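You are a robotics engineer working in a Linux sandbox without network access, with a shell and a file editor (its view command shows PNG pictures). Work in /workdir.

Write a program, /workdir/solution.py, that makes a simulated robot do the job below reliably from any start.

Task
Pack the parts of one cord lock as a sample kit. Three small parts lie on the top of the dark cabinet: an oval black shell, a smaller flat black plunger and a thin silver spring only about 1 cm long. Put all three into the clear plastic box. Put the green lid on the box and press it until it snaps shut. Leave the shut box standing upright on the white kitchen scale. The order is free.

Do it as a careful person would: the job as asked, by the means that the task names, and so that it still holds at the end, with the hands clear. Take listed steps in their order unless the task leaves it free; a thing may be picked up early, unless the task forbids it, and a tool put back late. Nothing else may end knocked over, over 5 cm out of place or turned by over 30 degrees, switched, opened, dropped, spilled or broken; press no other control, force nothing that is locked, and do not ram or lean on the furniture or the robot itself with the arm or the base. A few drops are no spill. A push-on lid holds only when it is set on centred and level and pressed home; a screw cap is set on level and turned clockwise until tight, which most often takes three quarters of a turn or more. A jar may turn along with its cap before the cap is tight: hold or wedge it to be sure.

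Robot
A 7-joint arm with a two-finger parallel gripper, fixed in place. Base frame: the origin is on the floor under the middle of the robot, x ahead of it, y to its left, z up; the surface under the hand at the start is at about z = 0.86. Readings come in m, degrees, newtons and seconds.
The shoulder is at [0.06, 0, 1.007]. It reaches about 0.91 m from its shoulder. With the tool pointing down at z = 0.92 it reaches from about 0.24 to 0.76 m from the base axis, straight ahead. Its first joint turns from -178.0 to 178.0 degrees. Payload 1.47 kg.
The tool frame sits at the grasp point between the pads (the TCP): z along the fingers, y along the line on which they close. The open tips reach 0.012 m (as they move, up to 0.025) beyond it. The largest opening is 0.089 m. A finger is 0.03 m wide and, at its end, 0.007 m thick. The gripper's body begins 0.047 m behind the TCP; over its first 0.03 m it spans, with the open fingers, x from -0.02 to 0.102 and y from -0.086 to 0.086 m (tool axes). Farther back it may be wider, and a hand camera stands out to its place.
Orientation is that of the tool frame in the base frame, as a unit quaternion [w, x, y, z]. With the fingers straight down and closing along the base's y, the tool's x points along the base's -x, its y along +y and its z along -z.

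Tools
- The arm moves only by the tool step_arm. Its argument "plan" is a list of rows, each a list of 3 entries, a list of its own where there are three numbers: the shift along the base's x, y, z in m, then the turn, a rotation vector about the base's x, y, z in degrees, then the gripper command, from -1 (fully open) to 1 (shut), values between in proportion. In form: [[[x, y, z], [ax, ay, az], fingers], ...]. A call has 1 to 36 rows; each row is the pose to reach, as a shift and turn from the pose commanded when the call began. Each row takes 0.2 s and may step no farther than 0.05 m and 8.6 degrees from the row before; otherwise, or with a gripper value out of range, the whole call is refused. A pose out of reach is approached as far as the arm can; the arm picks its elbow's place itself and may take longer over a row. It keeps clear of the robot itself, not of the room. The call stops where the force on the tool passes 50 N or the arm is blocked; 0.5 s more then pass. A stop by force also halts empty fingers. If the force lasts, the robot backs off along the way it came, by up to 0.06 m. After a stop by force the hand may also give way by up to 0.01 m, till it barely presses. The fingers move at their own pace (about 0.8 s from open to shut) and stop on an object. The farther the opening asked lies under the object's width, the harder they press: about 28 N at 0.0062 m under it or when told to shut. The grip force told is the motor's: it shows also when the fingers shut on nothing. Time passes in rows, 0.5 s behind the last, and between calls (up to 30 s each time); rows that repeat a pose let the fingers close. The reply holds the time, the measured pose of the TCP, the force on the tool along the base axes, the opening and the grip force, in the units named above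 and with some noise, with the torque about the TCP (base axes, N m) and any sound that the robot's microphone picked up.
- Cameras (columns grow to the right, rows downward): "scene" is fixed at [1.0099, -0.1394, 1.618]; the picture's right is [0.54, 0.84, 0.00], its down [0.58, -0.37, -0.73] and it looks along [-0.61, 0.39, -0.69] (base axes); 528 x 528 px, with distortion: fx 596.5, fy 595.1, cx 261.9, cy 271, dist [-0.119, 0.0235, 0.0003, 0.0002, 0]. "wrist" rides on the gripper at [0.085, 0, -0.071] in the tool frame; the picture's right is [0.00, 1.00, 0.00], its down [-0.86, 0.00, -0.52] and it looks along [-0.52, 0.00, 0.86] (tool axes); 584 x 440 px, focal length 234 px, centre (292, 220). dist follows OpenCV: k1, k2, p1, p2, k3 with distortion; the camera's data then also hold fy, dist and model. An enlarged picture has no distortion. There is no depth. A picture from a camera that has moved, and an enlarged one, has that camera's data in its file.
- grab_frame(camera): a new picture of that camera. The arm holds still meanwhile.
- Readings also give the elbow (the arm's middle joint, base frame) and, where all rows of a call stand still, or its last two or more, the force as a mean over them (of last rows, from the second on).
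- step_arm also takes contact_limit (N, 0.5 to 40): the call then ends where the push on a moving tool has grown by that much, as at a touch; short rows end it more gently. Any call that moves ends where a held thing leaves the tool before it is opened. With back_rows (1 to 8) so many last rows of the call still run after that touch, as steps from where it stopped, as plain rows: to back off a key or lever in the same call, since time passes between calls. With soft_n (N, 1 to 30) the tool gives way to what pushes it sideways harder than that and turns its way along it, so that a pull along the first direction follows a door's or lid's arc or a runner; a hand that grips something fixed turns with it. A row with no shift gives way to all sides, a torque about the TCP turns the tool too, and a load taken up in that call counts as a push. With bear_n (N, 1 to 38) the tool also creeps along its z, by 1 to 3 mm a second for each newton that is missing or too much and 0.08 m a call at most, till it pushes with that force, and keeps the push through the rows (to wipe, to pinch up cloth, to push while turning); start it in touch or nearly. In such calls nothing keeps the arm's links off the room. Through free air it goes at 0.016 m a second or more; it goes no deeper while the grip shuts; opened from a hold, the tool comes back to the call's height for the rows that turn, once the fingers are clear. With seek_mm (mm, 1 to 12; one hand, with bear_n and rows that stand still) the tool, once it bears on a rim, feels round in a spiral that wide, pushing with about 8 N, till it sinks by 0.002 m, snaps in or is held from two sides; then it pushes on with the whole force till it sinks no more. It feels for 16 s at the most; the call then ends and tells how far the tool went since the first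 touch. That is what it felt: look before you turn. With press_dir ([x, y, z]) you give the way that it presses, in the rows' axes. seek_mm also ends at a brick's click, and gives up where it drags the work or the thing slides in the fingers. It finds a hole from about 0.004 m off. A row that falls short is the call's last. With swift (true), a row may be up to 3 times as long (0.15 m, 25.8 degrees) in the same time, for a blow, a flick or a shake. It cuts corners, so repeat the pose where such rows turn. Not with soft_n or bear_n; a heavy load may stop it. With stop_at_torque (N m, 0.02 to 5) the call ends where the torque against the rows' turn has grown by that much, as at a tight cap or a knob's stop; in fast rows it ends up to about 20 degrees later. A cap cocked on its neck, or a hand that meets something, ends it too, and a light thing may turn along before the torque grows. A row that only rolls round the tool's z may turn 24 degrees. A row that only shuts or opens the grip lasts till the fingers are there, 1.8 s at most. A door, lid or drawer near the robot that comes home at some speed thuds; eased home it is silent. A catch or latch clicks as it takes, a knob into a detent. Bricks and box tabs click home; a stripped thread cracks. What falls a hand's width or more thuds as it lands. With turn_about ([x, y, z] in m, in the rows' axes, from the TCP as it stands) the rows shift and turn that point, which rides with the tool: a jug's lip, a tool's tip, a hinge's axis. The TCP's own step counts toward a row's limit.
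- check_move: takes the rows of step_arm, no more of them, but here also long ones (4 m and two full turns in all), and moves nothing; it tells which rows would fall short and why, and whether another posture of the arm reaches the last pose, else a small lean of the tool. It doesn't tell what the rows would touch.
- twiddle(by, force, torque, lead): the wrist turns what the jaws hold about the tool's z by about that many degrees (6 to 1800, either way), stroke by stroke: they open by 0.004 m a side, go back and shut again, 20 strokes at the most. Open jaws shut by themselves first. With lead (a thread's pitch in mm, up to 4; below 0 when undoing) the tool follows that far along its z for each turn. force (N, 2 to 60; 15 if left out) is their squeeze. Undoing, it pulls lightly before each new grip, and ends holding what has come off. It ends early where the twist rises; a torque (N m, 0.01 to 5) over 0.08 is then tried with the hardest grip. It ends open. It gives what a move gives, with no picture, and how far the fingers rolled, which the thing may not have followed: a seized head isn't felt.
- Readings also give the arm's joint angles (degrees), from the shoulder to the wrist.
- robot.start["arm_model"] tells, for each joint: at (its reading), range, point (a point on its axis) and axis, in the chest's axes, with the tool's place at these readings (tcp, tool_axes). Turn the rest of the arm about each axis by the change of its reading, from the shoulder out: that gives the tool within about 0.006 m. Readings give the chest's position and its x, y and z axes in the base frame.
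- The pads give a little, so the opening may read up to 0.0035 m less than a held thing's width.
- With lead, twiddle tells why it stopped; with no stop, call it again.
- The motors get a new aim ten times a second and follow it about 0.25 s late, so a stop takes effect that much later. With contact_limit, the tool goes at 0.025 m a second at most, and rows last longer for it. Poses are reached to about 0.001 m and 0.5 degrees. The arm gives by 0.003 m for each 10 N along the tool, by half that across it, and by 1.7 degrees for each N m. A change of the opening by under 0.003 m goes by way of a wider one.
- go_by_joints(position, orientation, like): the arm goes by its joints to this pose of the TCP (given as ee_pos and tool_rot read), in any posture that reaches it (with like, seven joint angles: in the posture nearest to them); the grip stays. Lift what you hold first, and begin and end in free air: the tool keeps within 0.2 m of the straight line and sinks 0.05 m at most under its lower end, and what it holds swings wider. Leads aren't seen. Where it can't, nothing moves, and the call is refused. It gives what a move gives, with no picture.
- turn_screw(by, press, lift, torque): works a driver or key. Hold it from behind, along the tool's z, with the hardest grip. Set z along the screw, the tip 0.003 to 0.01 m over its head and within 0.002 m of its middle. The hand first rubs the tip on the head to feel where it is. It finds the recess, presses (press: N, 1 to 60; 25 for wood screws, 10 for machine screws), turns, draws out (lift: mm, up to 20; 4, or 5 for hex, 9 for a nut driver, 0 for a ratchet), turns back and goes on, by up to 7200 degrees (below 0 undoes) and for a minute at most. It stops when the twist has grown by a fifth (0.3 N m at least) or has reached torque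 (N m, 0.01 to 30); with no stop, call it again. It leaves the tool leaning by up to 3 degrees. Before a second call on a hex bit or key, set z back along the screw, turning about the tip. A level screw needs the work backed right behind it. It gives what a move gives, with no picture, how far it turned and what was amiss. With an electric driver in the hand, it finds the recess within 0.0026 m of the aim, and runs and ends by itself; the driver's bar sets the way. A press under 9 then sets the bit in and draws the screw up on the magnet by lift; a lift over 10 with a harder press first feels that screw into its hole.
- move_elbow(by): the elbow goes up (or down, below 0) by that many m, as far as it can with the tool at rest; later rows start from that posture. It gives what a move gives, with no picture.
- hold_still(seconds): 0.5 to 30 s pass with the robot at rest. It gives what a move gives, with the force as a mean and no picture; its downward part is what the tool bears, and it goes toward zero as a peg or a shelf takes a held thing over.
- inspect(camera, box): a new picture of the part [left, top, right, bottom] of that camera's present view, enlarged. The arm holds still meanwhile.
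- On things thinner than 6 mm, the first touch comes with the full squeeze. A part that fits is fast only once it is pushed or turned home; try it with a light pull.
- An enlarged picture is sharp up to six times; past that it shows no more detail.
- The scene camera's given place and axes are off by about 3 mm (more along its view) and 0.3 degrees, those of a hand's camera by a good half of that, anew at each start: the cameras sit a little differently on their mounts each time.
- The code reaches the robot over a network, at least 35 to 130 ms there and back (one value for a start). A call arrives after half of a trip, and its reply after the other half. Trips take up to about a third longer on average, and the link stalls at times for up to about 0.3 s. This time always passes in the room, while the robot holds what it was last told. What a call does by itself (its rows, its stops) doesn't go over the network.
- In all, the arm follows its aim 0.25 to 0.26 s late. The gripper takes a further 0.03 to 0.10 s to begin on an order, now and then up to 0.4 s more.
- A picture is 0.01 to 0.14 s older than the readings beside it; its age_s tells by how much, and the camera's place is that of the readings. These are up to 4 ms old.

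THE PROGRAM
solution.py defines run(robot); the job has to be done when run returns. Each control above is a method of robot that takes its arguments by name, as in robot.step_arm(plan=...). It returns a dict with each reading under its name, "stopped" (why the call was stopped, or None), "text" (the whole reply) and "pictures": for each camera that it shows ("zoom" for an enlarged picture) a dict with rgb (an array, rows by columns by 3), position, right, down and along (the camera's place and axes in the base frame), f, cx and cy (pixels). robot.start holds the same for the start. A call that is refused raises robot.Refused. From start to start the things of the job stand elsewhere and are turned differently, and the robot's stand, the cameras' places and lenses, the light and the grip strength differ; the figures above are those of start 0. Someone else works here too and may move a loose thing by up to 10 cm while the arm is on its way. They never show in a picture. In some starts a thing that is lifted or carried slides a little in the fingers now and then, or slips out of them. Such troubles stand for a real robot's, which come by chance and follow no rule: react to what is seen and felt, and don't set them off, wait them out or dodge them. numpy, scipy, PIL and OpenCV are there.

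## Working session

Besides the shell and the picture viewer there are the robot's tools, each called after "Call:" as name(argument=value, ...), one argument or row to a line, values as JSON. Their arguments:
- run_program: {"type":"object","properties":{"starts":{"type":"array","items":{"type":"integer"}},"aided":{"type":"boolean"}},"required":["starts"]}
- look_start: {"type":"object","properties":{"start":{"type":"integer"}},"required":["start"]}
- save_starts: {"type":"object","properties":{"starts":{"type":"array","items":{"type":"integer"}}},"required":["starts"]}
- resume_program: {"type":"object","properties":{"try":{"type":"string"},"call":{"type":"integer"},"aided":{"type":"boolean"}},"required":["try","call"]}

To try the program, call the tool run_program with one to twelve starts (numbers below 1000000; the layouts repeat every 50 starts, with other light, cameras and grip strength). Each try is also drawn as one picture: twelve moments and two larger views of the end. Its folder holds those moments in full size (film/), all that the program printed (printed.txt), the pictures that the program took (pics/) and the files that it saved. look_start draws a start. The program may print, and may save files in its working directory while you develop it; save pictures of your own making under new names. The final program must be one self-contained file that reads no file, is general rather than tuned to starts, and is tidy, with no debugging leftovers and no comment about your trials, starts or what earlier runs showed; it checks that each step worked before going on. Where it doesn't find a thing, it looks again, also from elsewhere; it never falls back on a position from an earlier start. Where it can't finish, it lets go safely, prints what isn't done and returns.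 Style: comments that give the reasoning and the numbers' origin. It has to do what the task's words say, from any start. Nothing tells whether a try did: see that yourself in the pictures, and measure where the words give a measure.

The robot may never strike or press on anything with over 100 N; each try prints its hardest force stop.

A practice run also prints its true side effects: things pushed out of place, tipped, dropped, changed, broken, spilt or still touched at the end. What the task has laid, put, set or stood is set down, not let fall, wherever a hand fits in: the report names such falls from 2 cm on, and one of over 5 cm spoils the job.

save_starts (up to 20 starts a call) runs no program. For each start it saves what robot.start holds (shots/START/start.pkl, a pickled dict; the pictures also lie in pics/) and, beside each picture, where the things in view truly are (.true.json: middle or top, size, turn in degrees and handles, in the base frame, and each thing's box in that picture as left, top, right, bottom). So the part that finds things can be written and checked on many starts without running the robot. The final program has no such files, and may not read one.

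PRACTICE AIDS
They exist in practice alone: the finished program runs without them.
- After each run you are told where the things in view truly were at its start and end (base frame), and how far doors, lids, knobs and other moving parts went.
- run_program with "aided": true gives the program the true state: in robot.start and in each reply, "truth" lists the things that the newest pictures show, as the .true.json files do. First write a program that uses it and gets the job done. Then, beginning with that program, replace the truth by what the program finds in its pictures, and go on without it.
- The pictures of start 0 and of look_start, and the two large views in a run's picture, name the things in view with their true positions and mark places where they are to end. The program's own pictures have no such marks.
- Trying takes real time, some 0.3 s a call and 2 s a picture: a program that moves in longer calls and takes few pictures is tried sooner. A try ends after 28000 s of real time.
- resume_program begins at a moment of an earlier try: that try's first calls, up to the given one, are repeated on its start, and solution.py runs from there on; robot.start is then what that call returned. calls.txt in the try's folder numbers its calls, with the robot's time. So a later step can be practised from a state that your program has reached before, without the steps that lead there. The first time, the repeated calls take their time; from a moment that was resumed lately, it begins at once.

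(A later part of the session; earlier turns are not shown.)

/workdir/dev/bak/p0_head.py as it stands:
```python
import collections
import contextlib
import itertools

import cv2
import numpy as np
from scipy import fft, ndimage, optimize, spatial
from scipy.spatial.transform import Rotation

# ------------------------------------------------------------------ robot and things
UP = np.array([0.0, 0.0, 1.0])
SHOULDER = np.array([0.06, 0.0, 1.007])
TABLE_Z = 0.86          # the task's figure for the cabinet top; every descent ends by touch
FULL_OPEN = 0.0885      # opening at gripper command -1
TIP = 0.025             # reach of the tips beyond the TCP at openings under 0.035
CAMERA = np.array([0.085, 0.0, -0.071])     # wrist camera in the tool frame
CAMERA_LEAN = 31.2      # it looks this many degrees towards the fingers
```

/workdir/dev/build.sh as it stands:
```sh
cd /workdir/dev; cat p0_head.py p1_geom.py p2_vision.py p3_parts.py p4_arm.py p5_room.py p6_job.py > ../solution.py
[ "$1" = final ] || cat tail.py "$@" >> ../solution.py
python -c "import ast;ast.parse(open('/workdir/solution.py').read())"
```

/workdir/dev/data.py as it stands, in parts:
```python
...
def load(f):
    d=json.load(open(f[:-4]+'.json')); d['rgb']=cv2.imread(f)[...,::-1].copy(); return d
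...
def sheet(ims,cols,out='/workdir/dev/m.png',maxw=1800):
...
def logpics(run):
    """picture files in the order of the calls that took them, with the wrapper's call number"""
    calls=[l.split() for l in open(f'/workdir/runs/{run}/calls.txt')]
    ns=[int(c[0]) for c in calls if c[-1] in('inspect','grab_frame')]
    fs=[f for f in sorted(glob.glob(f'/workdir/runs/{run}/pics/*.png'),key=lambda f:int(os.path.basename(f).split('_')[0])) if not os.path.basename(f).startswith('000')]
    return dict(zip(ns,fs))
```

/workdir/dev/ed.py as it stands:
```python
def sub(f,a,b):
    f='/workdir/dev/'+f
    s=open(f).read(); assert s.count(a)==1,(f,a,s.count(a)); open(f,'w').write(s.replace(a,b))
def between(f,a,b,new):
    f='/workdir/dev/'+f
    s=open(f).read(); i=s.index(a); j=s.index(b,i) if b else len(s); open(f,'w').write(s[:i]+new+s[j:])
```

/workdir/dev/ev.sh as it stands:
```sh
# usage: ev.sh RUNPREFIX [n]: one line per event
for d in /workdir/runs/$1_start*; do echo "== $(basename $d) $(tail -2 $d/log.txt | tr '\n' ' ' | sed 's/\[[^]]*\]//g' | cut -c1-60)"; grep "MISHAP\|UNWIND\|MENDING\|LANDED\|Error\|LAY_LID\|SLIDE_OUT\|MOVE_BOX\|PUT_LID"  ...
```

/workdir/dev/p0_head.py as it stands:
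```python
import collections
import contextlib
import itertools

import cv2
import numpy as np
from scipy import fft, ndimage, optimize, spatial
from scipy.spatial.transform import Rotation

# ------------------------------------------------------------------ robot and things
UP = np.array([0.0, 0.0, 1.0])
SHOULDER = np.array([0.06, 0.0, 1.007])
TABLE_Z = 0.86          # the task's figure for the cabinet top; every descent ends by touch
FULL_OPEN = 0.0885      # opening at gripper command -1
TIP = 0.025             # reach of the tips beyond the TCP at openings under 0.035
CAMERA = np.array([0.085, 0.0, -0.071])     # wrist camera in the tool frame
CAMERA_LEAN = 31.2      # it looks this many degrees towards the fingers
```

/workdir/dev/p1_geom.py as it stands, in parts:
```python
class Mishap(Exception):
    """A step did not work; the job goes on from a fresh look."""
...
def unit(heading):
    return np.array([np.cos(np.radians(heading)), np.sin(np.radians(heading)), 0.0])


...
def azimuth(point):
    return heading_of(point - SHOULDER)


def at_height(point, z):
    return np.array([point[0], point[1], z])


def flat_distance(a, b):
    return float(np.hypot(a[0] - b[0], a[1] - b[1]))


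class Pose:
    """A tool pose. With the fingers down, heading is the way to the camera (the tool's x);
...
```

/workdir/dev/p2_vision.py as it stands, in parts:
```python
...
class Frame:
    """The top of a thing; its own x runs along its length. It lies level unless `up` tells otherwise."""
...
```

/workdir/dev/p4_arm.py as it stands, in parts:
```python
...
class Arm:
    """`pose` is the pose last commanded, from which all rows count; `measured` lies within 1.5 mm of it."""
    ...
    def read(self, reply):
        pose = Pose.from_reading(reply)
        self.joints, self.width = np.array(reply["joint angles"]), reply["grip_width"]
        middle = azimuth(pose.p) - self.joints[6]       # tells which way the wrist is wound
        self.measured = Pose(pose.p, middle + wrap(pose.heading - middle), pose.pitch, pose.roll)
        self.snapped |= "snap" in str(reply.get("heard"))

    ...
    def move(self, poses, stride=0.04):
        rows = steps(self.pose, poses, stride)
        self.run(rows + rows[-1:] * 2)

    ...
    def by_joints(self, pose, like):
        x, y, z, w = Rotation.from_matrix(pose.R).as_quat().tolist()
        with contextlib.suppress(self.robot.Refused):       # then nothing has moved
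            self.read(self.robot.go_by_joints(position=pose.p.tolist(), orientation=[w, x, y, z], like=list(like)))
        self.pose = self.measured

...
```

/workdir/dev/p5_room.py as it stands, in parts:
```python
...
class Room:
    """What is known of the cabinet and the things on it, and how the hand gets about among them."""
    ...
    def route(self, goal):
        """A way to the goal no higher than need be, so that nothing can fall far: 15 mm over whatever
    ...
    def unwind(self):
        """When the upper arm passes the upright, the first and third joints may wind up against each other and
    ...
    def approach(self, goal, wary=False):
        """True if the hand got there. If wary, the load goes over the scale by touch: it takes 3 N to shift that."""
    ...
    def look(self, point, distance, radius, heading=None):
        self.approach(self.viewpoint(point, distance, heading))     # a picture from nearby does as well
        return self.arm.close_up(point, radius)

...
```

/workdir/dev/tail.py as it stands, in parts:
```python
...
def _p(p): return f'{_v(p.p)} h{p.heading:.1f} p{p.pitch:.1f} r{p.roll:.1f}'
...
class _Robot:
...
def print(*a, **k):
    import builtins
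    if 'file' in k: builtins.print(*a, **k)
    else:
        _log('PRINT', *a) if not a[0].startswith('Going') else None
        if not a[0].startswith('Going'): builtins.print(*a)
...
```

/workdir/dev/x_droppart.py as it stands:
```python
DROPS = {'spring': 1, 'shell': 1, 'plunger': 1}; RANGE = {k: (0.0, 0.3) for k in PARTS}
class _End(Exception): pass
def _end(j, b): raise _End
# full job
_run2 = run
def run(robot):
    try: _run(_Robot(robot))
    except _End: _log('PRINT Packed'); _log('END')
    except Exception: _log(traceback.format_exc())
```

View /workdir/dev/m.png

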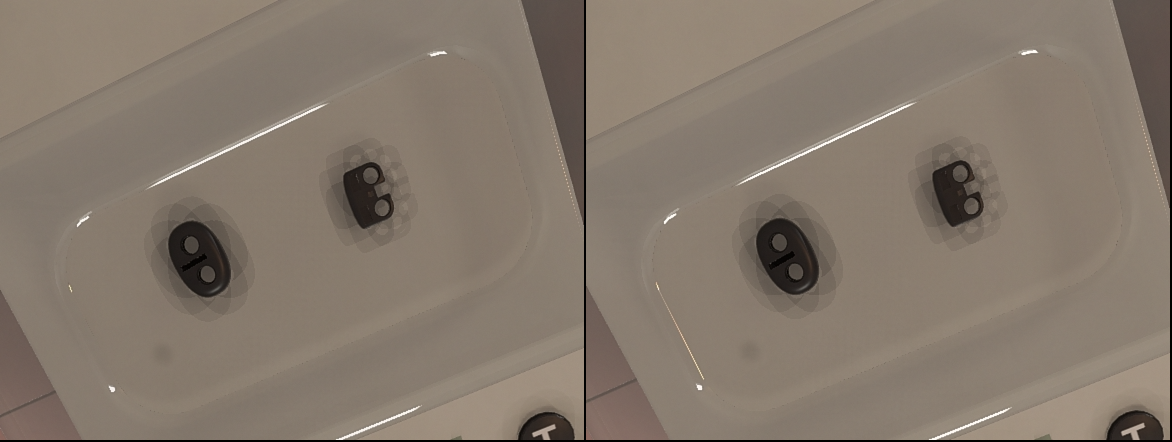

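```bash
cd /workdir/dev && grep "cabinet (" ../runs/056_start29/log.txt | head -2; cat > x_mend.py <<'E'
import re
def run(robot):
    arm = Arm(_Robot(robot)); room = Room(arm)
    room.cabinet = Frame([0.57, 0.255, 0.86], -45, .92, .52)
    room.look(np.array([0.46, 0.5, 0.88]), 0.3, 0.1)
    print('at', _p(arm.measured), arm.joints)
E
bash build.sh x_mend.py
```

```text
[  3   6.7] cabinet (0.5700,0.2550,0.8600) h314.5 920.0x520.0
[  7  15.8] cabinet (0.5700,0.2500,0.8600) h314.8 920.0x520.0
```

Call:
resume_program(
  try="056_start29",
  call=99,
)

```text
start 29: the program ran to its end; ended at 216 s after 5 calls; force stops 0; side effects: none; picture: runs/057_start29/film.png
truly, at the start (base frame, m): cord lock shell middle [0.431, 0.142, 0.863], turned -86.0 degrees; spare lidded box middle [0.641, 0.152, 0.89], turned -51.0 degrees; cord lock plunger middle [0.351, 0.262, 0.862], turned 100.0 degrees; kitchen scale pan top [0.479, 0.522, 0.878], turned -45.0 degrees; lid middle [0.48, 0.085, 0.878], turned 45.0 degrees
truly, at the end (base frame, m): cord lock shell middle [0.431, 0.142, 0.863], turned -86.0 degrees; spare lidded box middle [0.709, 0.197, 0.89], turned -104.0 degrees; cord lock plunger middle [0.42, 0.269, 0.862], turned 117.0 degrees; kitchen scale pan top [0.479, 0.522, 0.878], turned -45.0 degrees; kitchen scale tare button middle [0.444, 0.41, 0.879], slid to -0.0 (shut 0.0, open 0.002); kitchen scale middle [0.466, 0.51, 0.869], turned -45.0 degrees; left cabinet drawer middle [0.289, 0.393, 0.735], slid to 0.0 (shut 0.0, open 0.32); lid middle [0.48, 0.085, 0.878], turned 45.0 degrees
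truly, parts that move: kitchen scale tare button slides from 0 (shut) to 2 (open) mm: -0 at the start, -0 to -0 on the way, -0 at the end; left cabinet drawer slides from 0 (shut) to 320 (open) mm: 0 at the start, 0 to 0 on the way, 0 at the end; middle cabinet drawer slides from 0 (shut) to 320 (open) mm: 0 at the start, 0 to 0 on the way, 0 at the end; right cabinet drawer slides from 0 (shut) to 320 (open) mm: 0 at the start, 0 to 0 on the way, 0 at the end
at (0.4193,0.4459,1.0923) h51.3 p11.8 r-0.2 [105.6  18.1 -65.4  88.2  19.1  72.8 -12.2]
```

```bash
cd /workdir/dev && cut -c1-150 ../runs/057_start29/log.txt; cat ../runs/057_start29/calls.txt | tail -6; cut -c1-150 ../runs/056_start29/log.txt | awk -F'[][]' '$2+0>=89 && $2+0<=99' | grep -v "match\|refine"
```

```text
[  0 205.5]   JOINTS [175.1, 51.0, -143.7, 152.1, 34.1, 64.2, -28.5]
[  0 205.5] UNWIND [ 175.   51. -144.  152.   34.   64.  -28.]
[  1 209.4]   JOINTS [132.0, 2.6, -108.7, 73.6, 2.7, 106.8, -2.8]
[  1 209.4] MENDING [ 132.    3. -109.   74.    3.  107.   -3.]
[  2 210.3]   JOINTS [132.0, 2.6, -108.7, 73.7, 2.7, 106.8, -2.8]
[  2 210.3]   mended [ 132.    3. -109.   74.    3.  107.   -3.]
[  3 213.2]   JOINTS [117.2, 0.2, -91.0, 72.4, 0.4, 107.9, -0.1]
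[  3 213.2]   unwound [117.   0. -91.  72.   0. 108.  -0.]
[  5 216.4] PRINT at (0.4193,0.4459,1.0923) h51.3 p11.8 r-0.2 [105.6  18.1 -65.4  88.2  19.1  72.8 -12.2]
99 205.5 s step_arm
100 209.4 s step_arm
101 210.3 s move_elbow
102 213.2 s go_by_joints
103 216.4 s step_arm
104 216.4 s inspect
[ 89 186.9] LANDED plunger [0.42, 0.269, 0.862] yaw 117.0 tilt 180 from pan [ 138. -217.]
[ 89 186.9] MISHAP the arm stopped in row 0: the held thing left the tool
[ 89 186.9] LET_GO 
[ 90 190.2] MISHAP the fingers do not hold the load
[ 91 191.6]   grip 0.0101 -> 0.0097
[ 96 201.1]   parts [spring (0.5595,0.2268,0.8630) h157.9 12.8x3.7 err along -0.4 across 2.3 yaw -0.1 ]
[ 97 203.5]   JOINTS [154.0, 51.1, -141.0, 150.7, 36.6, 64.7, -30.7]
[ 98 203.5]   parts [shell (0.4304,0.1402,0.8630) h92.9 22.5x15.6 err along -1.7 across 0.7 yaw -1.1 ]
[ 99 205.5]   JOINTS [175.1, 51.0, -143.7, 152.1, 34.1, 64.2, -28.5]
[ 99 205.5] MENDING [175.1, 51.0, -143.7, 152.1, 34.1, 64.2, -28.5] : [-0.1359, 0.048, 1.224] out of reach, approached as far as the arm can: row 5 (r
```

```bash
cd /workdir/dev && cat > x_mend.py <<'E'
def run(robot):
    arm = Arm(_Robot(robot)); room = Room(arm)
    room.cabinet = Frame([0.57, 0.255, 0.86], -45, .92, .52)
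    d = azimuth(room.cabinet.centre)
    home = Pose(at_height(SHOULDER, 1.23) + 0.43 * unit(d), d)
    arm.move(room.route(home), 0.045)
    arm.by_joints(Pose(at_height(SHOULDER, 1.203) + 0.507 * unit(d), d), [d, 15, 0, 58, 0, 107, 0])
    print('at', _p(arm.measured), arm.joints)
    arm.by_joints(Pose(at_height(SHOULDER, 1.203) + 0.507 * unit(d), d), [d, 15, 0, 58, 0, 107, 0])
    print('at', _p(arm.measured), arm.joints)
    arm.by_joints(Pose(at_height(SHOULDER, 1.203) + 0.507 * unit(d), d), [d-60, 15, 60, 58, 0, 107, 0])
    print('at', _p(arm.measured), arm.joints)
E
bash build.sh x_mend.py
```

```text
(no output)
```

Call:
resume_program(
  try="056_start29",
  call=99,
)

```text
start 29: the program ran to its end; ended at 215 s after 4 calls; force stops 0; side effects: none; picture: runs/058_start29/film.png
truly, at the start (base frame, m): cord lock shell middle [0.431, 0.142, 0.863], turned -86.0 degrees; spare lidded box middle [0.641, 0.152, 0.89], turned -51.0 degrees; cord lock plunger middle [0.351, 0.262, 0.862], turned 100.0 degrees; kitchen scale pan top [0.479, 0.522, 0.878], turned -45.0 degrees; lid middle [0.48, 0.085, 0.878], turned 45.0 degrees
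truly, at the end (base frame, m): cord lock shell middle [0.431, 0.142, 0.863], turned -86.0 degrees; spare lidded box middle [0.709, 0.197, 0.89], turned -104.0 degrees; cord lock plunger middle [0.42, 0.269, 0.862], turned 117.0 degrees; kitchen scale pan top [0.479, 0.522, 0.878], turned -45.0 degrees; lid middle [0.48, 0.085, 0.878], turned 45.0 degrees; kitchen scale tare button middle [0.444, 0.41, 0.879], slid to -0.0 (shut 0.0, open 0.002); kitchen scale middle [0.466, 0.51, 0.869], turned -45.0 degrees; flask cup middle [0.926, 0.106, 1.092], turned 45.0 degrees
truly, parts that move: kitchen scale tare button slides from 0 (shut) to 2 (open) mm: -0 at the start, -0 to -0 on the way, -0 at the end
at (0.5135,0.2271,1.2029) h26.8 p0.1 r0.2 [ 2.730e+01  1.480e+01 -7.000e-01  5.860e+01 -1.000e-01  1.067e+02
 -2.000e-01]
at (0.5133,0.2270,1.2030) h26.8 p0.1 r0.2 [ 2.740e+01  1.470e+01 -8.000e-01  5.860e+01 -1.000e-01  1.067e+02
 -2.000e-01]
at (0.5133,0.2271,1.2032) h26.6 p-0.0 r0.1 [-12.1  22.4  59.4  57.6 -20.4 109.4  11.8]
```

```bash
cd /workdir/dev && python - <<'E'
import sys; sys.path.insert(0,'/workdir/dev')
from ed import *
between('p5_room.py','''    def unwind(self):''','''    def approach(self''','''    def unwind(self):
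        """When the upper arm passes the upright, the first and third joints may wind up against each other and
        near their stops. They are unwound where it is upright again, high over the cabinet, so that the hand
        hardly swings. Both poses and the joint angles come from the arm model."""
        arm, direction = self.arm, azimuth(self.cabinet.centre)
        upright, ahead = (Pose(at_height(SHOULDER, z) + radius * unit(direction), direction)
                          for radius, z in ((0.433, 1.227), (0.507, 1.203)))
        arm.move(self.route(upright), 0.045)
        if arm.measured.p[2] > ahead.p[2]:
            arm.by_joints(ahead, [direction, 15, 0, 58, 0, 107, 0])

''')
E
bash build.sh x_drop.py x_droppart.py
```

```text
(no output)
```

Call:
run_program(
  starts=[79],
  aided=true,
)

```text
start 79: the program ran to its end; ended at 1318 s after 663 calls; force stops 0; side effects: none; picture: runs/059_start79/film.png
truly, at the start (base frame, m): cord lock shell middle [0.431, 0.142, 0.863], turned -86.0 degrees; spare lidded box middle [0.641, 0.152, 0.89], turned -51.0 degrees; cord lock plunger middle [0.351, 0.262, 0.862], turned 100.0 degrees; kitchen scale pan top [0.479, 0.522, 0.878], turned -45.0 degrees; lid middle [0.48, 0.085, 0.878], turned 45.0 degrees
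truly, at the end (base frame, m): spare lidded box middle [0.46, 0.507, 0.908], turned -42.0 degrees; lid middle [0.46, 0.507, 0.937], turned 139.0 degrees; kitchen scale tare button middle [0.444, 0.41, 0.879], slid to -0.0 (shut 0.0, open 0.002); kitchen scale middle [0.466, 0.51, 0.869], turned -45.0 degrees; left cabinet drawer middle [0.289, 0.393, 0.735], slid to 0.0 (shut 0.0, open 0.32)
truly, parts that move: kitchen scale tare button slides from 0 (shut) to 2 (open) mm: -0 at the start, -0 to -0 on the way, -0 at the end; left cabinet drawer slides from 0 (shut) to 320 (open) mm: 0 at the start, 0 to 0 on the way, 0 at the end; middle cabinet drawer slides from 0 (shut) to 320 (open) mm: 0 at the start, 0 to 0 on the way, 0 at the end; right cabinet drawer slides from 0 (shut) to 320 (open) mm: 0 at the start, 0 to 0 on the way, 0 at the end
Not done: the spring was not seen in the box.
```

```bash
cd /workdir/dev && bash ev.sh 059 1200; grep "unwound\|mended" ../runs/059*/log.txt
```

```text
== 059_start79    refine scale 0.77 (0.4614,0.5111,0.8852) h44.8 220.0x170.
19 MOVE_BOX ; 32 UNWIND [-96. 57. 150. 156. -32. 67. 27.]; 45 vspring tilt 0 [ 299. -100.]; 135 vplunger tilt 0 [353. -85.]; 232 vshell tilt 180 [ 163. -168.]; 260 UNWIND [-120. -34. 128. 85. 33. 68. -41.]; 264 MOVE_BOX ; 271 ! row 8: slip; 277 ! the box has been moved; 387 ASIDE ; 394 ! row 9: slip; 477 ! row 14: slip; 647 PUT_LID ; (+8 repeats)
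[ 34  76.9]   unwound [ 26.  15.   1.  59.  -0. 106.   0.]
[262 533.3]   unwound [ 27.  15.   0.  58.   0. 107.   0.]
```

```bash
cd /workdir/dev && grep "MISHAP\|contents\|TRUTH moved small\|PACK\|_BOX\|_LID\|HEARD" ../runs/059*/log.txt | grep -v "the load" | cut -c1-130; python - <<'E'
import sys,re; sys.path.insert(0,'/workdir/dev')
from data import *
r='059_start79'
L=open(f'/workdir/runs/{r}/log.txt').read(); ns=[int(n) for n in re.findall(r'\[ *(\d+)[^\]]*\] contents',L)]; P=logpics(r)
sheet([load(P[n])['rgb'] for n in ns[:2]],2)
E
```

```text
[ 19  35.0] MOVE_BOX 
[ 38  82.3] PACK spring
[ 45 102.7] MISHAP the arm stopped in row 0: the held thing left the tool
[128 257.3] PACK plunger
[135 277.2] MISHAP the arm stopped in row 0: the held thing left the tool
[224 442.1] PACK shell
[232 460.9] MISHAP the arm stopped in row 0: the held thing left the tool
[251 498.2] PACK shell
[264 535.4] MOVE_BOX 
[269 545.3]   TRUTH moved small spring [0.618, 0.243, 0.865] -> [0.618, 0.243, 0.879] 54.0 1
[270 548.1]   TRUTH moved small spring [0.618, 0.243, 0.879] -> [0.593, 0.391, 0.886] -59.0 8
[271 554.5]   TRUTH moved small spring [0.593, 0.391, 0.886] -> [0.589, 0.427, 0.87] 169.0 124
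[271 554.5] MISHAP the arm stopped in row 8: the held thing left the tool
[275 561.1] MOVE_BOX 
[277 565.9] MISHAP the box has been moved
[281 573.1] MOVE_BOX 
[283 577.9] MISHAP the box has been moved
[287 584.7] MOVE_BOX 
[289 589.4] MISHAP the box has been moved
[303 612.0] MOVE_BOX 
[308 623.2]   TRUTH moved small spring [0.591, 0.427, 0.869] -> [0.592, 0.426, 0.886] 177.0 142
[309 624.3]   TRUTH moved small spring [0.592, 0.426, 0.886] -> [0.591, 0.428, 0.912] 177.0 142
[310 629.8]   TRUTH moved small spring [0.591, 0.428, 0.912] -> [0.514, 0.496, 0.906] 178.0 143
[311 634.2]   TRUTH moved small spring [0.514, 0.496, 0.906] -> [0.516, 0.496, 0.887] 178.0 142
[317 643.6] contents {'shell'}
[387 776.3] LAY_LID_ASIDE 
[387 776.3] MOVE_LID 
[394 790.8] MISHAP the arm stopped in row 9: the held thing left the tool
[404 805.8] contents {'shell'}
[470 930.4] LAY_LID_ASIDE 
[470 930.4] MOVE_LID 
[477 945.9] MISHAP the arm stopped in row 14: the held thing left the tool
[487 960.9] contents {'plunger', 'shell'}
[557 1097.9] LAY_LID_ASIDE 
[557 1097.9] MOVE_LID 
[573 1132.0] contents {'plunger', 'shell'}
[637 1257.0] FETCH_LID 
[647 1278.8] PUT_LID 
[654 1296.4] PUSH_LID 
[658 1305.6] PRESS_LID 
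[660 1313.1]   HEARD snap
```

View /workdir/dev/m.png

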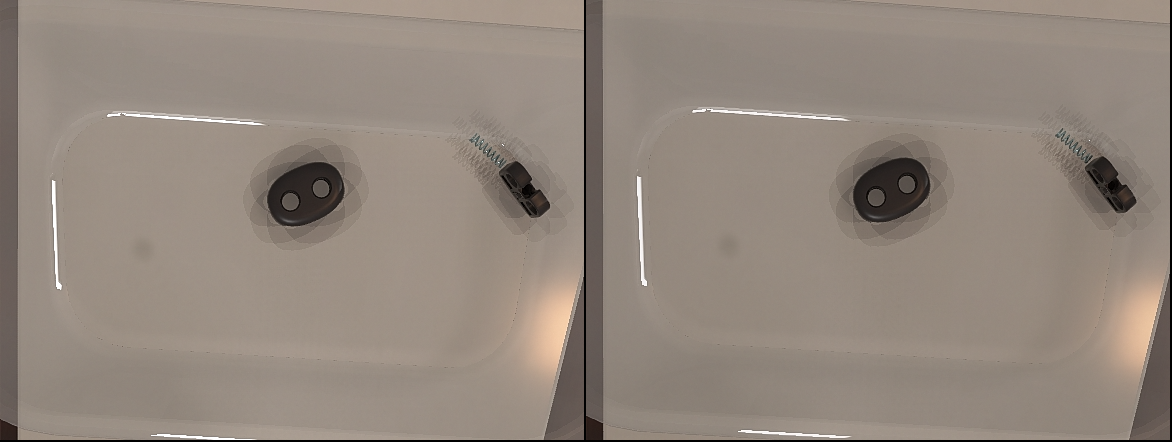

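```bash
cd /workdir/dev && cut -c1-150 ../runs/059*/log.txt | awk -F'[][]' '($2+0>=272 && $2+0<=283) || ($2+0>=301 && $2+0<=305)' | grep -v "TRUTH\|grip\|LET_GO\|load"; python - <<'E'
import sys,re; sys.path.insert(0,'/workdir/dev')
from data import *
r='059_start79'
P=logpics(r)
sheet([load(P[n])['rgb'] for n in (275,277,305)],3)
E
cat t_in5.py | head -30
```

```text
[275 561.1]   match box 0.83 (0.5359,0.4379,0.9200) h132.0 162.0x90.0
[275 561.1]   refine box 0.78 (0.5393,0.4389,0.9237) h133.5 162.0x90.0  err along 0.5 across -2.2 yaw -2.5 tilt 13 z [0.858, 0.953]
[275 561.1]   match box 0.78 (0.5384,0.4379,0.9380) h135.0 162.0x90.0
[275 561.1]   refine box 0.62 (0.5401,0.4359,0.9377) h136.4 162.0x90.0  err along -2.3 across -0.7 yaw 0.4 tilt 13 z [0.858, 0.953]
[275 561.1] MOVE_BOX 
[277 565.9]   CHECK box
[277 565.9]   refine box 0.45 (0.5382,0.4334,0.9234) h134.8 162.0x90.0  err along -2.7 across 2.3 yaw -1.2 tilt 13 z [0.858, 0.953]
[277 565.9]   match box 0.56 (0.5445,0.4387,0.9200) h123.0 162.0x90.0
[277 565.9] MISHAP the box has been moved
[281 573.1]   match box 0.81 (0.5370,0.4362,0.9200) h135.0 162.0x90.0
[281 573.1]   refine box 0.80 (0.5356,0.4381,0.9298) h137.9 162.0x90.0  err along 2.5 across 0.8 yaw 1.9 tilt 13 z [0.858, 0.953]
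[281 573.1]   match box 0.80 (0.5395,0.4387,0.9380) h135.0 162.0x90.0
[281 573.1]   refine box 0.82 (0.5356,0.4380,0.9298) h137.9 162.0x90.0  err along 2.5 across 0.8 yaw 1.9 tilt 13 z [0.858, 0.953]
[281 573.1]   CHECK scale
[281 573.1]   refine scale 0.72 (0.4642,0.5107,0.8855) h44.7 220.0x170.0  err along -0.8 across 1.8 yaw -0.3 tilt 0 z [0.86, 0.878]
[281 573.1] MOVE_BOX 
[283 577.9]   CHECK box
[283 577.9]   refine box 0.43 (0.5372,0.4328,0.9393) h133.7 162.0x90.0  err along -2.5 across 3.4 yaw -2.3 tilt 13 z [0.858, 0.953]
[283 577.9]   match box 0.46 (0.5334,0.4281,0.9380) h120.0 162.0x90.0
[283 577.9] MISHAP the box has been moved
[301 609.9]   match box 0.87 (0.5405,0.4370,0.9200) h132.0 162.0x90.0
[301 609.9]   refine box 0.64 (0.5392,0.4363,0.9173) h133.9 162.0x90.0  err along -1.4 across -0.4 yaw -2.1 tilt 13 z [0.858, 0.953]
[301 609.9]   match box 0.61 (0.5330,0.4420,0.9380) h135.0 162.0x90.0
[301 609.9]   refine box 0.44 (0.5302,0.4449,0.9389) h136.8 162.0x90.0  err along 11.1 across -0.4 yaw 0.8 tilt 13 z [0.858, 0.953]
[303 612.0]   match box 0.80 (0.5380,0.4370,0.9200) h135.0 162.0x90.0
[303 612.0]   refine box 0.83 (0.5378,0.4399,0.9299) h133.5 162.0x90.0  err along 2.3 across -1.8 yaw -2.5 tilt 13 z [0.858, 0.953]
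[303 612.0]   match box 0.80 (0.5380,0.4395,0.9380) h135.0 162.0x90.0
[303 612.0]   refine box 0.85 (0.5378,0.4399,0.9300) h133.5 162.0x90.0  err along 2.3 across -1.8 yaw -2.5 tilt 13 z [0.858, 0.953]
[303 612.0] MOVE_BOX 
[305 617.2]   CHECK box
[305 617.2]   refine box 0.50 (0.5362,0.4343,0.9464) h134.8 162.0x90.0  err along -0.6 across 3.2 yaw -1.2 tilt 13 z [0.858, 0.953]
from t_in import *
want={('027_start2',139),('027_start3',130),('027_start1',380),('027_start4',60),('027_start0',243),('027_start3',204)}
ims=[]
for run,n,v,box,packs,got in cases('027'):
    if (run,n) in want:
        im=v.rgb.copy(); floor=box.centre-UP*0.054
        for p in find_parts(v,floor,0.1,on_wood=False):
            if box.covers(p.centre,-0.012):
                u,w=v.project(p.centre); cv2.circle(im,(int(u),int(w)),45,(255,0,0),1); cv2.putText(im,p.kind,(int(u)-30,int(w)-48),0,0.5,(255,0,0))
        cv2.putText(im,f'{run} {n}',(5,20),0,0.6,(255,255,0)); ims.append(im)
sheet(ims,3)
```

View /workdir/dev/m.png

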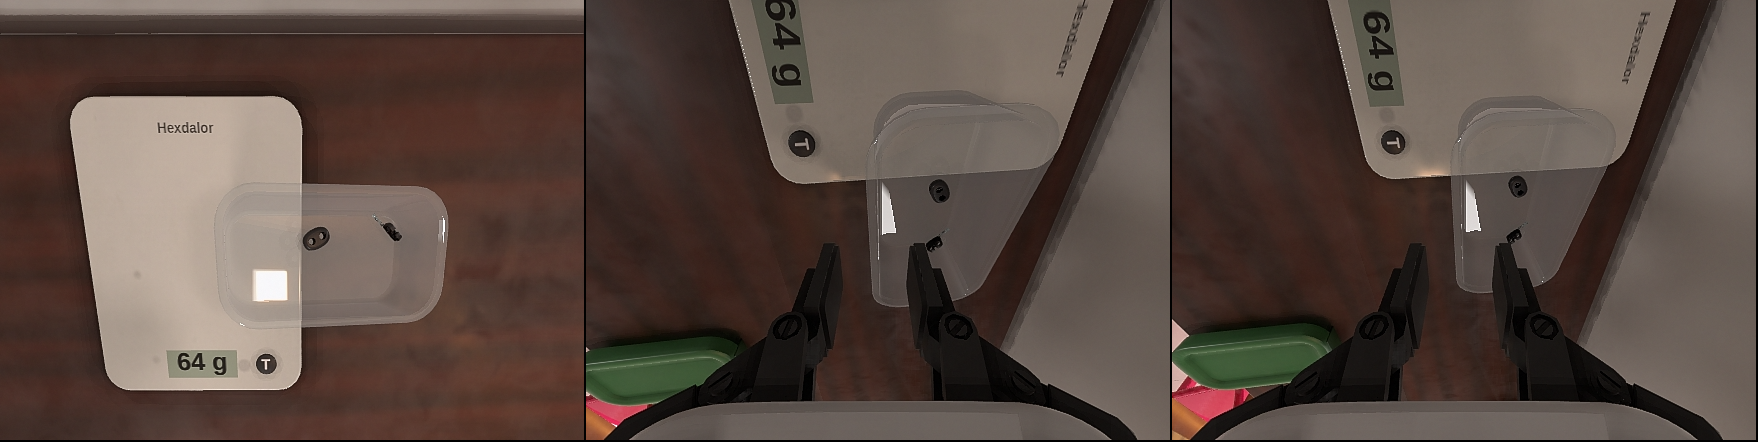

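```bash
cd /workdir/dev && python - <<'E'
import sys; sys.path.insert(0,'/workdir/dev')
from ed import *
between('p5_room.py','''            if score > 0.4 and (flat_distance(frame.centre, last.centre) > 0.012''','''                self.things[outline.name] = frame
                raise Mishap(f"the {outline.name} has been moved")''','''            if score > 0.4 and flat_distance(frame.centre, last.centre) > 0.014:
''')
E
sed -n '/def check_unmoved/,/def measure_pan/p' p5_room.py; grep -h -B3 "has been moved" ../runs/0[345]*/log.txt | grep "TRUTH moved \(lid\|spare\)" | cut -c14-120 | head -12; bash build.sh x_drop.py x_droppart.py
```

```text
    def check_unmoved(self, outline, view):
        """Things can be moved while the arm is on its way, so they are checked at the last moment.
        The hand or the box hides up to half of the outline then."""
        last = self.things[outline.name]
        if outline.refine(view, last)[0] < 0.5:
            score, frame = outline.match(view, last.centre, 0.11, lambda points: self.may_be(outline, points))
            if score > 0.4 and flat_distance(frame.centre, last.centre) > 0.014:
                self.things[outline.name] = frame
                raise Mishap(f"the {outline.name} has been moved")

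    def measure_pan(self):
```

Call:
run_program(
  starts=[30,31,32,33,34,35,36,37,38,39],
  aided=true,
)

```text
start 30: the program ran to its end; ended at 1394 s after 784 calls; force stops 0; side effects: none; picture: runs/060_start30/film.png
truly, at the start (base frame, m): cord lock shell middle [0.662, 0.361, 0.863], turned -155.0 degrees; spare lidded box middle [0.504, 0.56, 0.89], turned -42.0 degrees; cord lock plunger middle [0.285, 0.399, 0.862], turned -24.0 degrees; kitchen scale pan top [0.27, 0.589, 0.878], turned 0.0 degrees; kitchen scale tare button middle [0.325, 0.485, 0.879], slid to -0.0 (shut 0.0, open 0.002); kitchen scale middle [0.27, 0.571, 0.869], turned 0.0 degrees
truly, at the end (base frame, m): cord lock shell middle [0.293, 0.576, 0.89], turned -91.0 degrees; spare lidded box middle [0.269, 0.569, 0.908], turned 0.0 degrees; cord lock plunger middle [0.296, 0.594, 0.884], turned -90.0 degrees; kitchen scale pan top [0.27, 0.589, 0.878], turned 0.0 degrees; lid middle [0.537, 0.366, 0.878], turned 63.0 degrees; kitchen scale tare button middle [0.325, 0.485, 0.879], slid to -0.0 (shut 0.0, open 0.002); middle cabinet drawer middle [0.62, 0.383, 0.735], slid to 0.0 (shut 0.0, open 0.32); kitchen scale middle [0.27, 0.571, 0.869], turned 0.0 degrees; left cabinet drawer middle [0.326, 0.383, 0.735], slid to 0.0 (shut 0.0, open 0.32)
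truly, parts that move: kitchen scale tare button slides from 0 (shut) to 2 (open) mm: -0 at the start, -0 to -0 on the way, -0 at the end; left cabinet drawer slides from 0 (shut) to 320 (open) mm: 0 at the start, 0 to 0 on the way, 0 at the end; middle cabinet drawer slides from 0 (shut) to 320 (open) mm: 0 at the start, 0 to 0 on the way, 0 at the end; right cabinet drawer slides from 0 (shut) to 320 (open) mm: 0 at the start, 0 to 0 on the way, 0 at the end
Not done: the shell was not seen in the box; the plunger was not seen in the box; the lid is not shut.

start 31: the program ran to its end; ended at 584 s after 268 calls; force stops 0; side effects: none; picture: runs/060_start31/film.png
truly, at the start (base frame, m): cord lock shell middle [0.308, 0.234, 0.863], turned 43.0 degrees; spare lidded box middle [0.658, 0.223, 0.89], turned 77.0 degrees; cord lock plunger middle [0.224, 0.489, 0.862], turned 82.0 degrees; kitchen scale pan top [0.469, 0.532, 0.878], turned -45.0 degrees; lid middle [0.47, 0.095, 0.878], turned 45.0 degrees
truly, at the end (base frame, m): spare lidded box middle [0.453, 0.516, 0.908], turned 135.0 degrees; lid middle [0.453, 0.516, 0.937], turned 135.0 degrees; kitchen scale tare button middle [0.434, 0.42, 0.879], slid to -0.0 (shut 0.0, open 0.002); kitchen scale middle [0.456, 0.52, 0.869], turned -45.0 degrees; left cabinet drawer middle [0.289, 0.393, 0.735], slid to 0.0 (shut 0.0, open 0.32)
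truly, parts that move: kitchen scale tare button slides from 0 (shut) to 2 (open) mm: -0 at the start, -0 to -0 on the way, -0 at the end; left cabinet drawer slides from 0 (shut) to 320 (open) mm: 0 at the start, 0 to 0 on the way, 0 at the end; middle cabinet drawer slides from 0 (shut) to 320 (open) mm: 0 at the start, 0 to 0 on the way, 0 at the end; right cabinet drawer slides from 0 (shut) to 320 (open) mm: 0 at the start, 0 to 0 on the way, 0 at the end
Done: the three parts are in the shut box, which stands on the scale.

start 32: the program ran to its end; ended at 681 s after 328 calls; force stops 0; side effects: none; picture: runs/060_start32/film.png
truly, at the start (base frame, m): cord lock shell middle [0.54, 0.159, 0.863], turned 18.0 degrees; spare lidded box middle [0.61, 0.454, 0.89], turned -160.0 degrees; cord lock plunger middle [0.596, 0.32, 0.862], turned -87.0 degrees; kitchen scale pan top [0.397, 0.508, 0.878], turned 0.0 degrees; kitchen scale tare button middle [0.452, 0.404, 0.879], slid to -0.0 (shut 0.0, open 0.002)
truly, at the end (base frame, m): spare lidded box middle [0.396, 0.495, 0.908], turned 0.0 degrees; lid middle [0.396, 0.494, 0.939], turned 0.0 degrees; kitchen scale middle [0.397, 0.49, 0.869], turned 0.0 degrees; kitchen scale tare button middle [0.452, 0.404, 0.879], slid to -0.0 (shut 0.0, open 0.002)
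truly, parts that move: kitchen scale tare button slides from 0 (shut) to 2 (open) mm: -0 at the start, -0 to -0 on the way, -0 at the end; middle cabinet drawer slides from 0 (shut) to 320 (open) mm: 0 at the start, 0 to 0 on the way, 0 at the end; left cabinet drawer slides from 0 (shut) to 320 (open) mm: 0 at the start, 0 to 0 on the way, 0 at the end; right cabinet drawer slides from 0 (shut) to 320 (open) mm: 0 at the start, 0 to 0 on the way, 0 at the end
Done: the three parts are in the shut box, which stands on the scale.

start 33: the program ran to its end; ended at 467 s after 207 calls; force stops 0; side effects: none; picture: runs/060_start33/film.png
truly, at the start (base frame, m): cord lock shell middle [0.487, 0.21, 0.863], turned 76.0 degrees; spare lidded box middle [0.482, 0.558, 0.89], turned 114.0 degrees; cord lock plunger middle [0.391, 0.316, 0.862], turned -107.0 degrees; kitchen scale pan top [0.29, 0.558, 0.878], turned 0.0 degrees; kitchen scale middle [0.29, 0.54, 0.869], turned 0.0 degrees; kitchen scale tare button middle [0.345, 0.454, 0.879], slid to -0.0 (shut 0.0, open 0.002)
truly, at the end (base frame, m): spare lidded box middle [0.292, 0.534, 0.908], turned 1.0 degrees; lid middle [0.292, 0.534, 0.937], turned 1.0 degrees; kitchen scale tare button middle [0.345, 0.454, 0.879], slid to -0.0 (shut 0.0, open 0.002); kitchen scale middle [0.29, 0.54, 0.869], turned 0.0 degrees
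truly, parts that move: kitchen scale tare button slides from 0 (shut) to 2 (open) mm: -0 at the start, -0 to -0 on the way, -0 at the end; left cabinet drawer slides from 0 (shut) to 320 (open) mm: 0 at the start, 0 to 0 on the way, 0 at the end; middle cabinet drawer slides from 0 (shut) to 320 (open) mm: 0 at the start, 0 to 0 on the way, 0 at the end
Done: the three parts are in the shut box, which stands on the scale.

start 34: the program ran to its end; ended at 948 s after 419 calls; force stops 0; side effects: none; picture: runs/060_start34/film.png
truly, at the start (base frame, m): cord lock shell middle [0.523, 0.481, 0.863], turned 45.0 degrees; spare lidded box middle [0.601, 0.586, 0.89], turned 88.0 degrees; cord lock plunger middle [0.291, 0.326, 0.862], turned -41.0 degrees; kitchen scale pan top [0.397, 0.558, 0.878], turned 0.0 degrees
truly, at the end (base frame, m): spare lidded box middle [0.401, 0.547, 0.908], turned 180.0 degrees; lid middle [0.4, 0.547, 0.939], turned 180.0 degrees; kitchen scale middle [0.397, 0.54, 0.869], turned 0.0 degrees; kitchen scale tare button middle [0.452, 0.454, 0.879], slid to -0.0 (shut 0.0, open 0.002); left cabinet drawer middle [0.376, 0.332, 0.735], slid to 0.0 (shut 0.0, open 0.32)
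truly, parts that move: kitchen scale tare button slides from 0 (shut) to 2 (open) mm: -0 at the start, -0 to -0 on the way, -0 at the end; left cabinet drawer slides from 0 (shut) to 320 (open) mm: 0 at the start, 0 to 0 on the way, 0 at the end; middle cabinet drawer slides from 0 (shut) to 320 (open) mm: 0 at the start, 0 to 0 on the way, 0 at the end; right cabinet drawer slides from 0 (shut) to 320 (open) mm: 0 at the start, 0 to 0 on the way, 0 at the end
Done: the three parts are in the shut box, which stands on the scale.

start 35: the program ran to its end; ended at 491 s after 239 calls; force stops 0; side effects: none; picture: runs/060_start35/film.png
truly, at the start (base frame, m): cord lock shell middle [0.339, 0.279, 0.863], turned -151.0 degrees; spare lidded box middle [0.442, 0.239, 0.89], turned 88.0 degrees; cord lock plunger middle [0.531, 0.385, 0.862], turned -86.0 degrees; kitchen scale pan top [0.278, 0.508, 0.878], turned 0.0 degrees; kitchen scale middle [0.278, 0.49, 0.869], turned 0.0 degrees; kitchen scale tare button middle [0.333, 0.404, 0.879], slid to -0.0 (shut 0.0, open 0.002)
truly, at the end (base frame, m): spare lidded box middle [0.275, 0.496, 0.908], turned 1.0 degrees; lid middle [0.275, 0.496, 0.939], turned 1.0 degrees; kitchen scale tare button middle [0.333, 0.404, 0.879], slid to -0.0 (shut 0.0, open 0.002); kitchen scale middle [0.278, 0.49, 0.869], turned 0.0 degrees
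truly, parts that move: kitchen scale tare button slides from 0 (shut) to 2 (open) mm: -0 at the start, -0 to -0 on the way, -0 at the end; left cabinet drawer slides from 0 (shut) to 320 (open) mm: 0 at the start, 0 to 0 on the way, 0 at the end; middle cabinet drawer slides from 0 (shut) to 320 (open) mm: 0 at the start, 0 to 0 on the way, 0 at the end; right cabinet drawer slides from 0 (shut) to 320 (open) mm: 0 at the start, 0 to 0 on the way, 0 at the end
Done: the three parts are in the shut box, which stands on the scale.

start 36: the program ran to its end; ended at 671 s after 338 calls; force stops 0; side effects: none; picture: runs/060_start36/film.png
truly, at the start (base frame, m): cord lock shell middle [0.374, 0.191, 0.863], turned 70.0 degrees; spare lidded box middle [0.626, 0.273, 0.89], turned 104.0 degrees; cord lock plunger middle [0.367, 0.166, 0.862], turned 118.0 degrees; kitchen scale pan top [0.448, 0.508, 0.878], turned 0.0 degrees
truly, at the end (base frame, m): spare lidded box middle [0.447, 0.486, 0.908], turned 0.0 degrees; lid middle [0.447, 0.486, 0.939], turned 0.0 degrees; kitchen scale middle [0.448, 0.49, 0.869], turned 0.0 degrees; kitchen scale tare button middle [0.503, 0.404, 0.879], slid to -0.0 (shut 0.0, open 0.002); left cabinet drawer middle [0.426, 0.283, 0.735], slid to 0.0 (shut 0.0, open 0.32)
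truly, parts that move: kitchen scale tare button slides from 0 (shut) to 2 (open) mm: -0 at the start, -0 to -0 on the way, -0 at the end; left cabinet drawer slides from 0 (shut) to 320 (open) mm: 0 at the start, 0 to 0 on the way, 0 at the end; middle cabinet drawer slides from 0 (shut) to 320 (open) mm: 0 at the start, 0 to 0 on the way, 0 at the end; right cabinet drawer slides from 0 (shut) to 320 (open) mm: 0 at the start, 0 to 0 on the way, 0 at the end
Done: the three parts are in the shut box, which stands on the scale.

start 37: the program ran to its end; ended at 740 s after 390 calls; force stops 0; side effects: none; picture: runs/060_start37/film.png
truly, at the start (base frame, m): cord lock shell middle [0.569, -0.183, 0.863], turned 83.0 degrees; spare lidded box middle [0.828, 0.032, 0.89], turned -175.0 degrees; kitchen scale pan top [0.71, 0.187, 0.878], turned -45.0 degrees
truly, at the end (base frame, m): spare lidded box middle [0.7, 0.173, 0.908], turned 135.0 degrees; lid middle [0.7, 0.174, 0.939], turned -45.0 degrees; kitchen scale tare button middle [0.675, 0.074, 0.879], slid to -0.0 (shut 0.0, open 0.002); kitchen scale middle [0.697, 0.174, 0.869], turned -45.0 degrees
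truly, parts that move: kitchen scale tare button slides from 0 (shut) to 2 (open) mm: -0 at the start, -0 to -0 on the way, -0 at the end; left cabinet drawer slides from 0 (shut) to 320 (open) mm: 0 at the start, 0 to 0 on the way, 0 at the end; middle cabinet drawer slides from 0 (shut) to 320 (open) mm: 0 at the start, 0 to 0 on the way, 0 at the end; right cabinet drawer slides from 0 (shut) to 320 (open) mm: 0 at the start, 0 to 0 on the way, 0 at the end
Not done: the shell was not seen in the box.

start 38: the program ran to its end; ended at 1260 s after 718 calls; force stops 0; side effects: none; picture: runs/060_start38/film.png
truly, at the start (base frame, m): cord lock shell middle [0.416, 0.341, 0.863], turned -28.0 degrees; spare lidded box middle [0.547, 0.536, 0.89], turned -173.0 degrees; cord lock plunger middle [0.32, 0.291, 0.862], turned -160.0 degrees; kitchen scale pan top [0.351, 0.558, 0.878], turned 0.0 degrees; kitchen scale tare button middle [0.406, 0.454, 0.879], slid to -0.0 (shut 0.0, open 0.002); kitchen scale middle [0.351, 0.54, 0.869], turned 0.0 degrees; left cabinet drawer middle [0.376, 0.332, 0.735], slid to 0.0 (shut 0.0, open 0.32); lid middle [0.661, 0.25, 0.878], turned 90.0 degrees
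truly, at the end (base frame, m): spare lidded box middle [0.355, 0.533, 0.908], turned 0.0 degrees; kitchen scale pan top [0.351, 0.558, 0.878], turned 0.0 degrees; kitchen scale middle [0.351, 0.54, 0.869], turned 0.0 degrees; kitchen scale tare button middle [0.406, 0.454, 0.879], slid to -0.0 (shut 0.0, open 0.002); lid middle [0.477, 0.317, 0.88], turned 0.0 degrees
truly, parts that move: kitchen scale tare button slides from 0 (shut) to 2 (open) mm: -0 at the start, -0 to -0 on the way, -0 at the end; left cabinet drawer slides from 0 (shut) to 320 (open) mm: 0 at the start, 0 to 0 on the way, 0 at the end; middle cabinet drawer slides from 0 (shut) to 320 (open) mm: 0 at the start, 0 to 0 on the way, 0 at the end; right cabinet drawer slides from 0 (shut) to 320 (open) mm: 0 at the start, 0 to 0 on the way, 0 at the end
Not done: the shell was not seen in the box; the plunger was not seen in the box; the lid is not shut.

start 39: the program ran to its end; ended at 693 s after 329 calls; force stops 0; side effects: none; picture: runs/060_start39/film.png
truly, at the start (base frame, m): cord lock shell middle [0.37, 0.198, 0.863], turned -44.0 degrees; spare lidded box middle [0.701, -0.138, 0.89], turned 112.0 degrees; cord lock plunger middle [0.336, 0.076, 0.862], turned 160.0 degrees; kitchen scale pan top [0.658, 0.22, 0.878], turned -90.0 degrees; kitchen scale tare button middle [0.554, 0.165, 0.879], slid to -0.0 (shut 0.0, open 0.002); kitchen scale middle [0.64, 0.22, 0.869], turned -90.0 degrees; lid middle [0.35, -0.09, 0.878], turned 0.0 degrees
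truly, at the end (base frame, m): cord lock shell middle [0.632, 0.191, 0.885], turned 2.0 degrees; spare lidded box middle [0.636, 0.217, 0.908], turned -90.0 degrees; cord lock plunger middle [0.633, 0.242, 0.884], turned -180.0 degrees; lid middle [0.636, 0.217, 0.937], turned 90.0 degrees; kitchen scale tare button middle [0.554, 0.165, 0.879], slid to -0.0 (shut 0.0, open 0.002); kitchen scale middle [0.64, 0.22, 0.869], turned -90.0 degrees; left cabinet drawer middle [0.432, 0.224, 0.735], slid to 0.0 (shut 0.0, open 0.32)
truly, parts that move: kitchen scale tare button slides from 0 (shut) to 2 (open) mm: -0 at the start, -0 to -0 on the way, -0 at the end; left cabinet drawer slides from 0 (shut) to 320 (open) mm: 0 at the start, 0 to 0 on the way, 0 at the end; middle cabinet drawer slides from 0 (shut) to 320 (open) mm: 0 at the start, 0 to 0 on the way, 0 at the end; right cabinet drawer slides from 0 (shut) to 320 (open) mm: 0 at the start, 0 to 0 on the way, 0 at the end
Done: the three parts are in the shut box, which stands on the scale.
```

```bash
cd /workdir/dev && bash ev.sh 060 800 | cut -c1-800; grep -h "END real" ../runs/060*/log.txt | awk '{printf "%s ", $NF}'
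```

```text
== 060_start30    grip 0.0885 -> 0.0884  PRINT Not done: the shell was not 
29 MOVE_BOX ; 53 vplunger tilt 180 [251. -89.]; 79 vspring tilt 0 [ 65. -203.]; 129 vshell tilt 90 [300. -70.]; 162 UNWIND [-42. 36. 141. 105. -28. 93. 25.]; 206 MOVE_BOX ; 212 ! row 7: slip; 296 ASIDE ; 303 ! row 4: slip; 372 ! row 8: slip; 432 ! there is no room for the lid; (+15 repeats)
== 060_start31    refine scale 0.73 (0.4499,0.5180,0.8823) h44.8 220.0x170.
29 MOVE_BOX ; 35 ! row 14: slip; 54 vshell tilt 180 [ 191. -242.]; 91 vplunger tilt 0 [345. -68.]; 189 vspring tilt 0 [-107. -77.]; 227 MOVE_BOX ; 245 UNWIND [-116. 45. 147. 129. -28. 80. 26.]; 253 PUT_LID ; 
== 060_start32    refine scale 0.83 (0.3959,0.4898,0.8779) h90.0 220.0x170.
29 MOVE_BOX ; 53 vshell tilt 180 [ 195. -255.]; 86 vspring tilt 0 [ 232. -282.]; 119 vplunger tilt 0 [ 238. -119.]; 190 UNWIND [-43. 19. 118. 107. -20. 71. 15.]; 202 MOVE_BOX ; 313 PUT_LID ; 
== 060_start33    refine scale 0.52 (0.2923,0.5368,0.8846) h90.0 220.0x170.
23 MOVE_BOX ; 44 ! nohold spring; 61 vspring tilt 45 [ 1. -322.]; 87 vplunger tilt 0 [ 101. -240.]; 134 vshell tilt 0 [ 192. -293.]; 164 MOVE_BOX ; 188 PUT_LID ; 
== 060_start34    refine scale 0.78 (0.3975,0.5432,0.8829) h90.2 220.0x170.
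33 MOVE_BOX ; 57 vplunger tilt 180 [ 72. -187.]; 83 vspring tilt 93 [262. -75.]; 152 UNWIND [ 144. 18. -106. 124. 23. 51. -17.]; 161 ! the plunger did not come down on the box's floor; 177 ! the box has been moved; 229 vshell tilt 90 [128. -85.]; 251 ! the shell did not come down on the box's floor; 265 ! the box has been moved; 350 MOVE_BOX ; 404 PUT_LID ; (+5 repeats)
== 060_start35    refine scale 0.56 (0.2788,0.4899,0.8928) h90.1 220.0x170.
29 MOVE_BOX ; 53 vspring tilt 0 [ 117. -158.]; 75 vshell tilt 180 [ 159. -113.]; 129 vplunger tilt 180 [350. -81.]; 200 MOVE_BOX ; 224 PUT_LID ; 
== 060_start36    refine scale 0.82 (0.4494,0.4907,0.8783) h89.9 220.0x170.
30 vplunger tilt 180 [ 136. -301.]; 49 MOVE_BOX ; 55 ! row 7: slip; 146 vshell tilt 0 [ 122. -219.]; 211 vspring tilt 0 [ 50. -198.]; 280 MOVE_BOX ; 319 PUT_LID ; (+1 repeats)
== 060_start37    refine scale 0.67 (0.6975,0.1727,0.8880) h45.0 220.0x170.
67 MOVE_BOX ; 69 ! the box has been moved; 100 vspring tilt 0 [ -31. -392.]; 129 vshell tilt 0 [ 61. -281.]; 188 MOVE_BOX ; 246 ASIDE ; 283 vplunger tilt 0 [172. -76.]; 375 PUT_LID ; (+1 repeats)
== 060_start38    grip 0.0885 -> 0.0886  PRINT Not done: the shell was not 
23 MOVE_BOX ; 48 vplunger tilt 0 [ 44. -220.]; 174 vspring tilt 0 [ -63. -185.]; 181 UNWIND [-68. 45. 135. 145. -38. 62. 31.]; 235 MOVE_BOX ; 322 ASIDE ; 384 ! a part was not found; (+6 repeats)
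== 060_start39    match scale 0.82 (0.6390,0.2178,0.8780) h0.0 220.0x170.0 
31 MOVE_BOX ; 55 vplunger tilt 180 [ 233. -209.]; 77 vshell tilt 180 [ 187. -163.]; 135 vspring tilt 0 [ 47. -217.]; 163 ! row 6: slip; 178 ! row 20: slip; 258 UNWIND [ 86. 51. -155. 135. 24. 81. -24.]; 270 MOVE_BOX ; 295 PUT_LID ; 296 ! row 16: slip; (+1 repeats)
```

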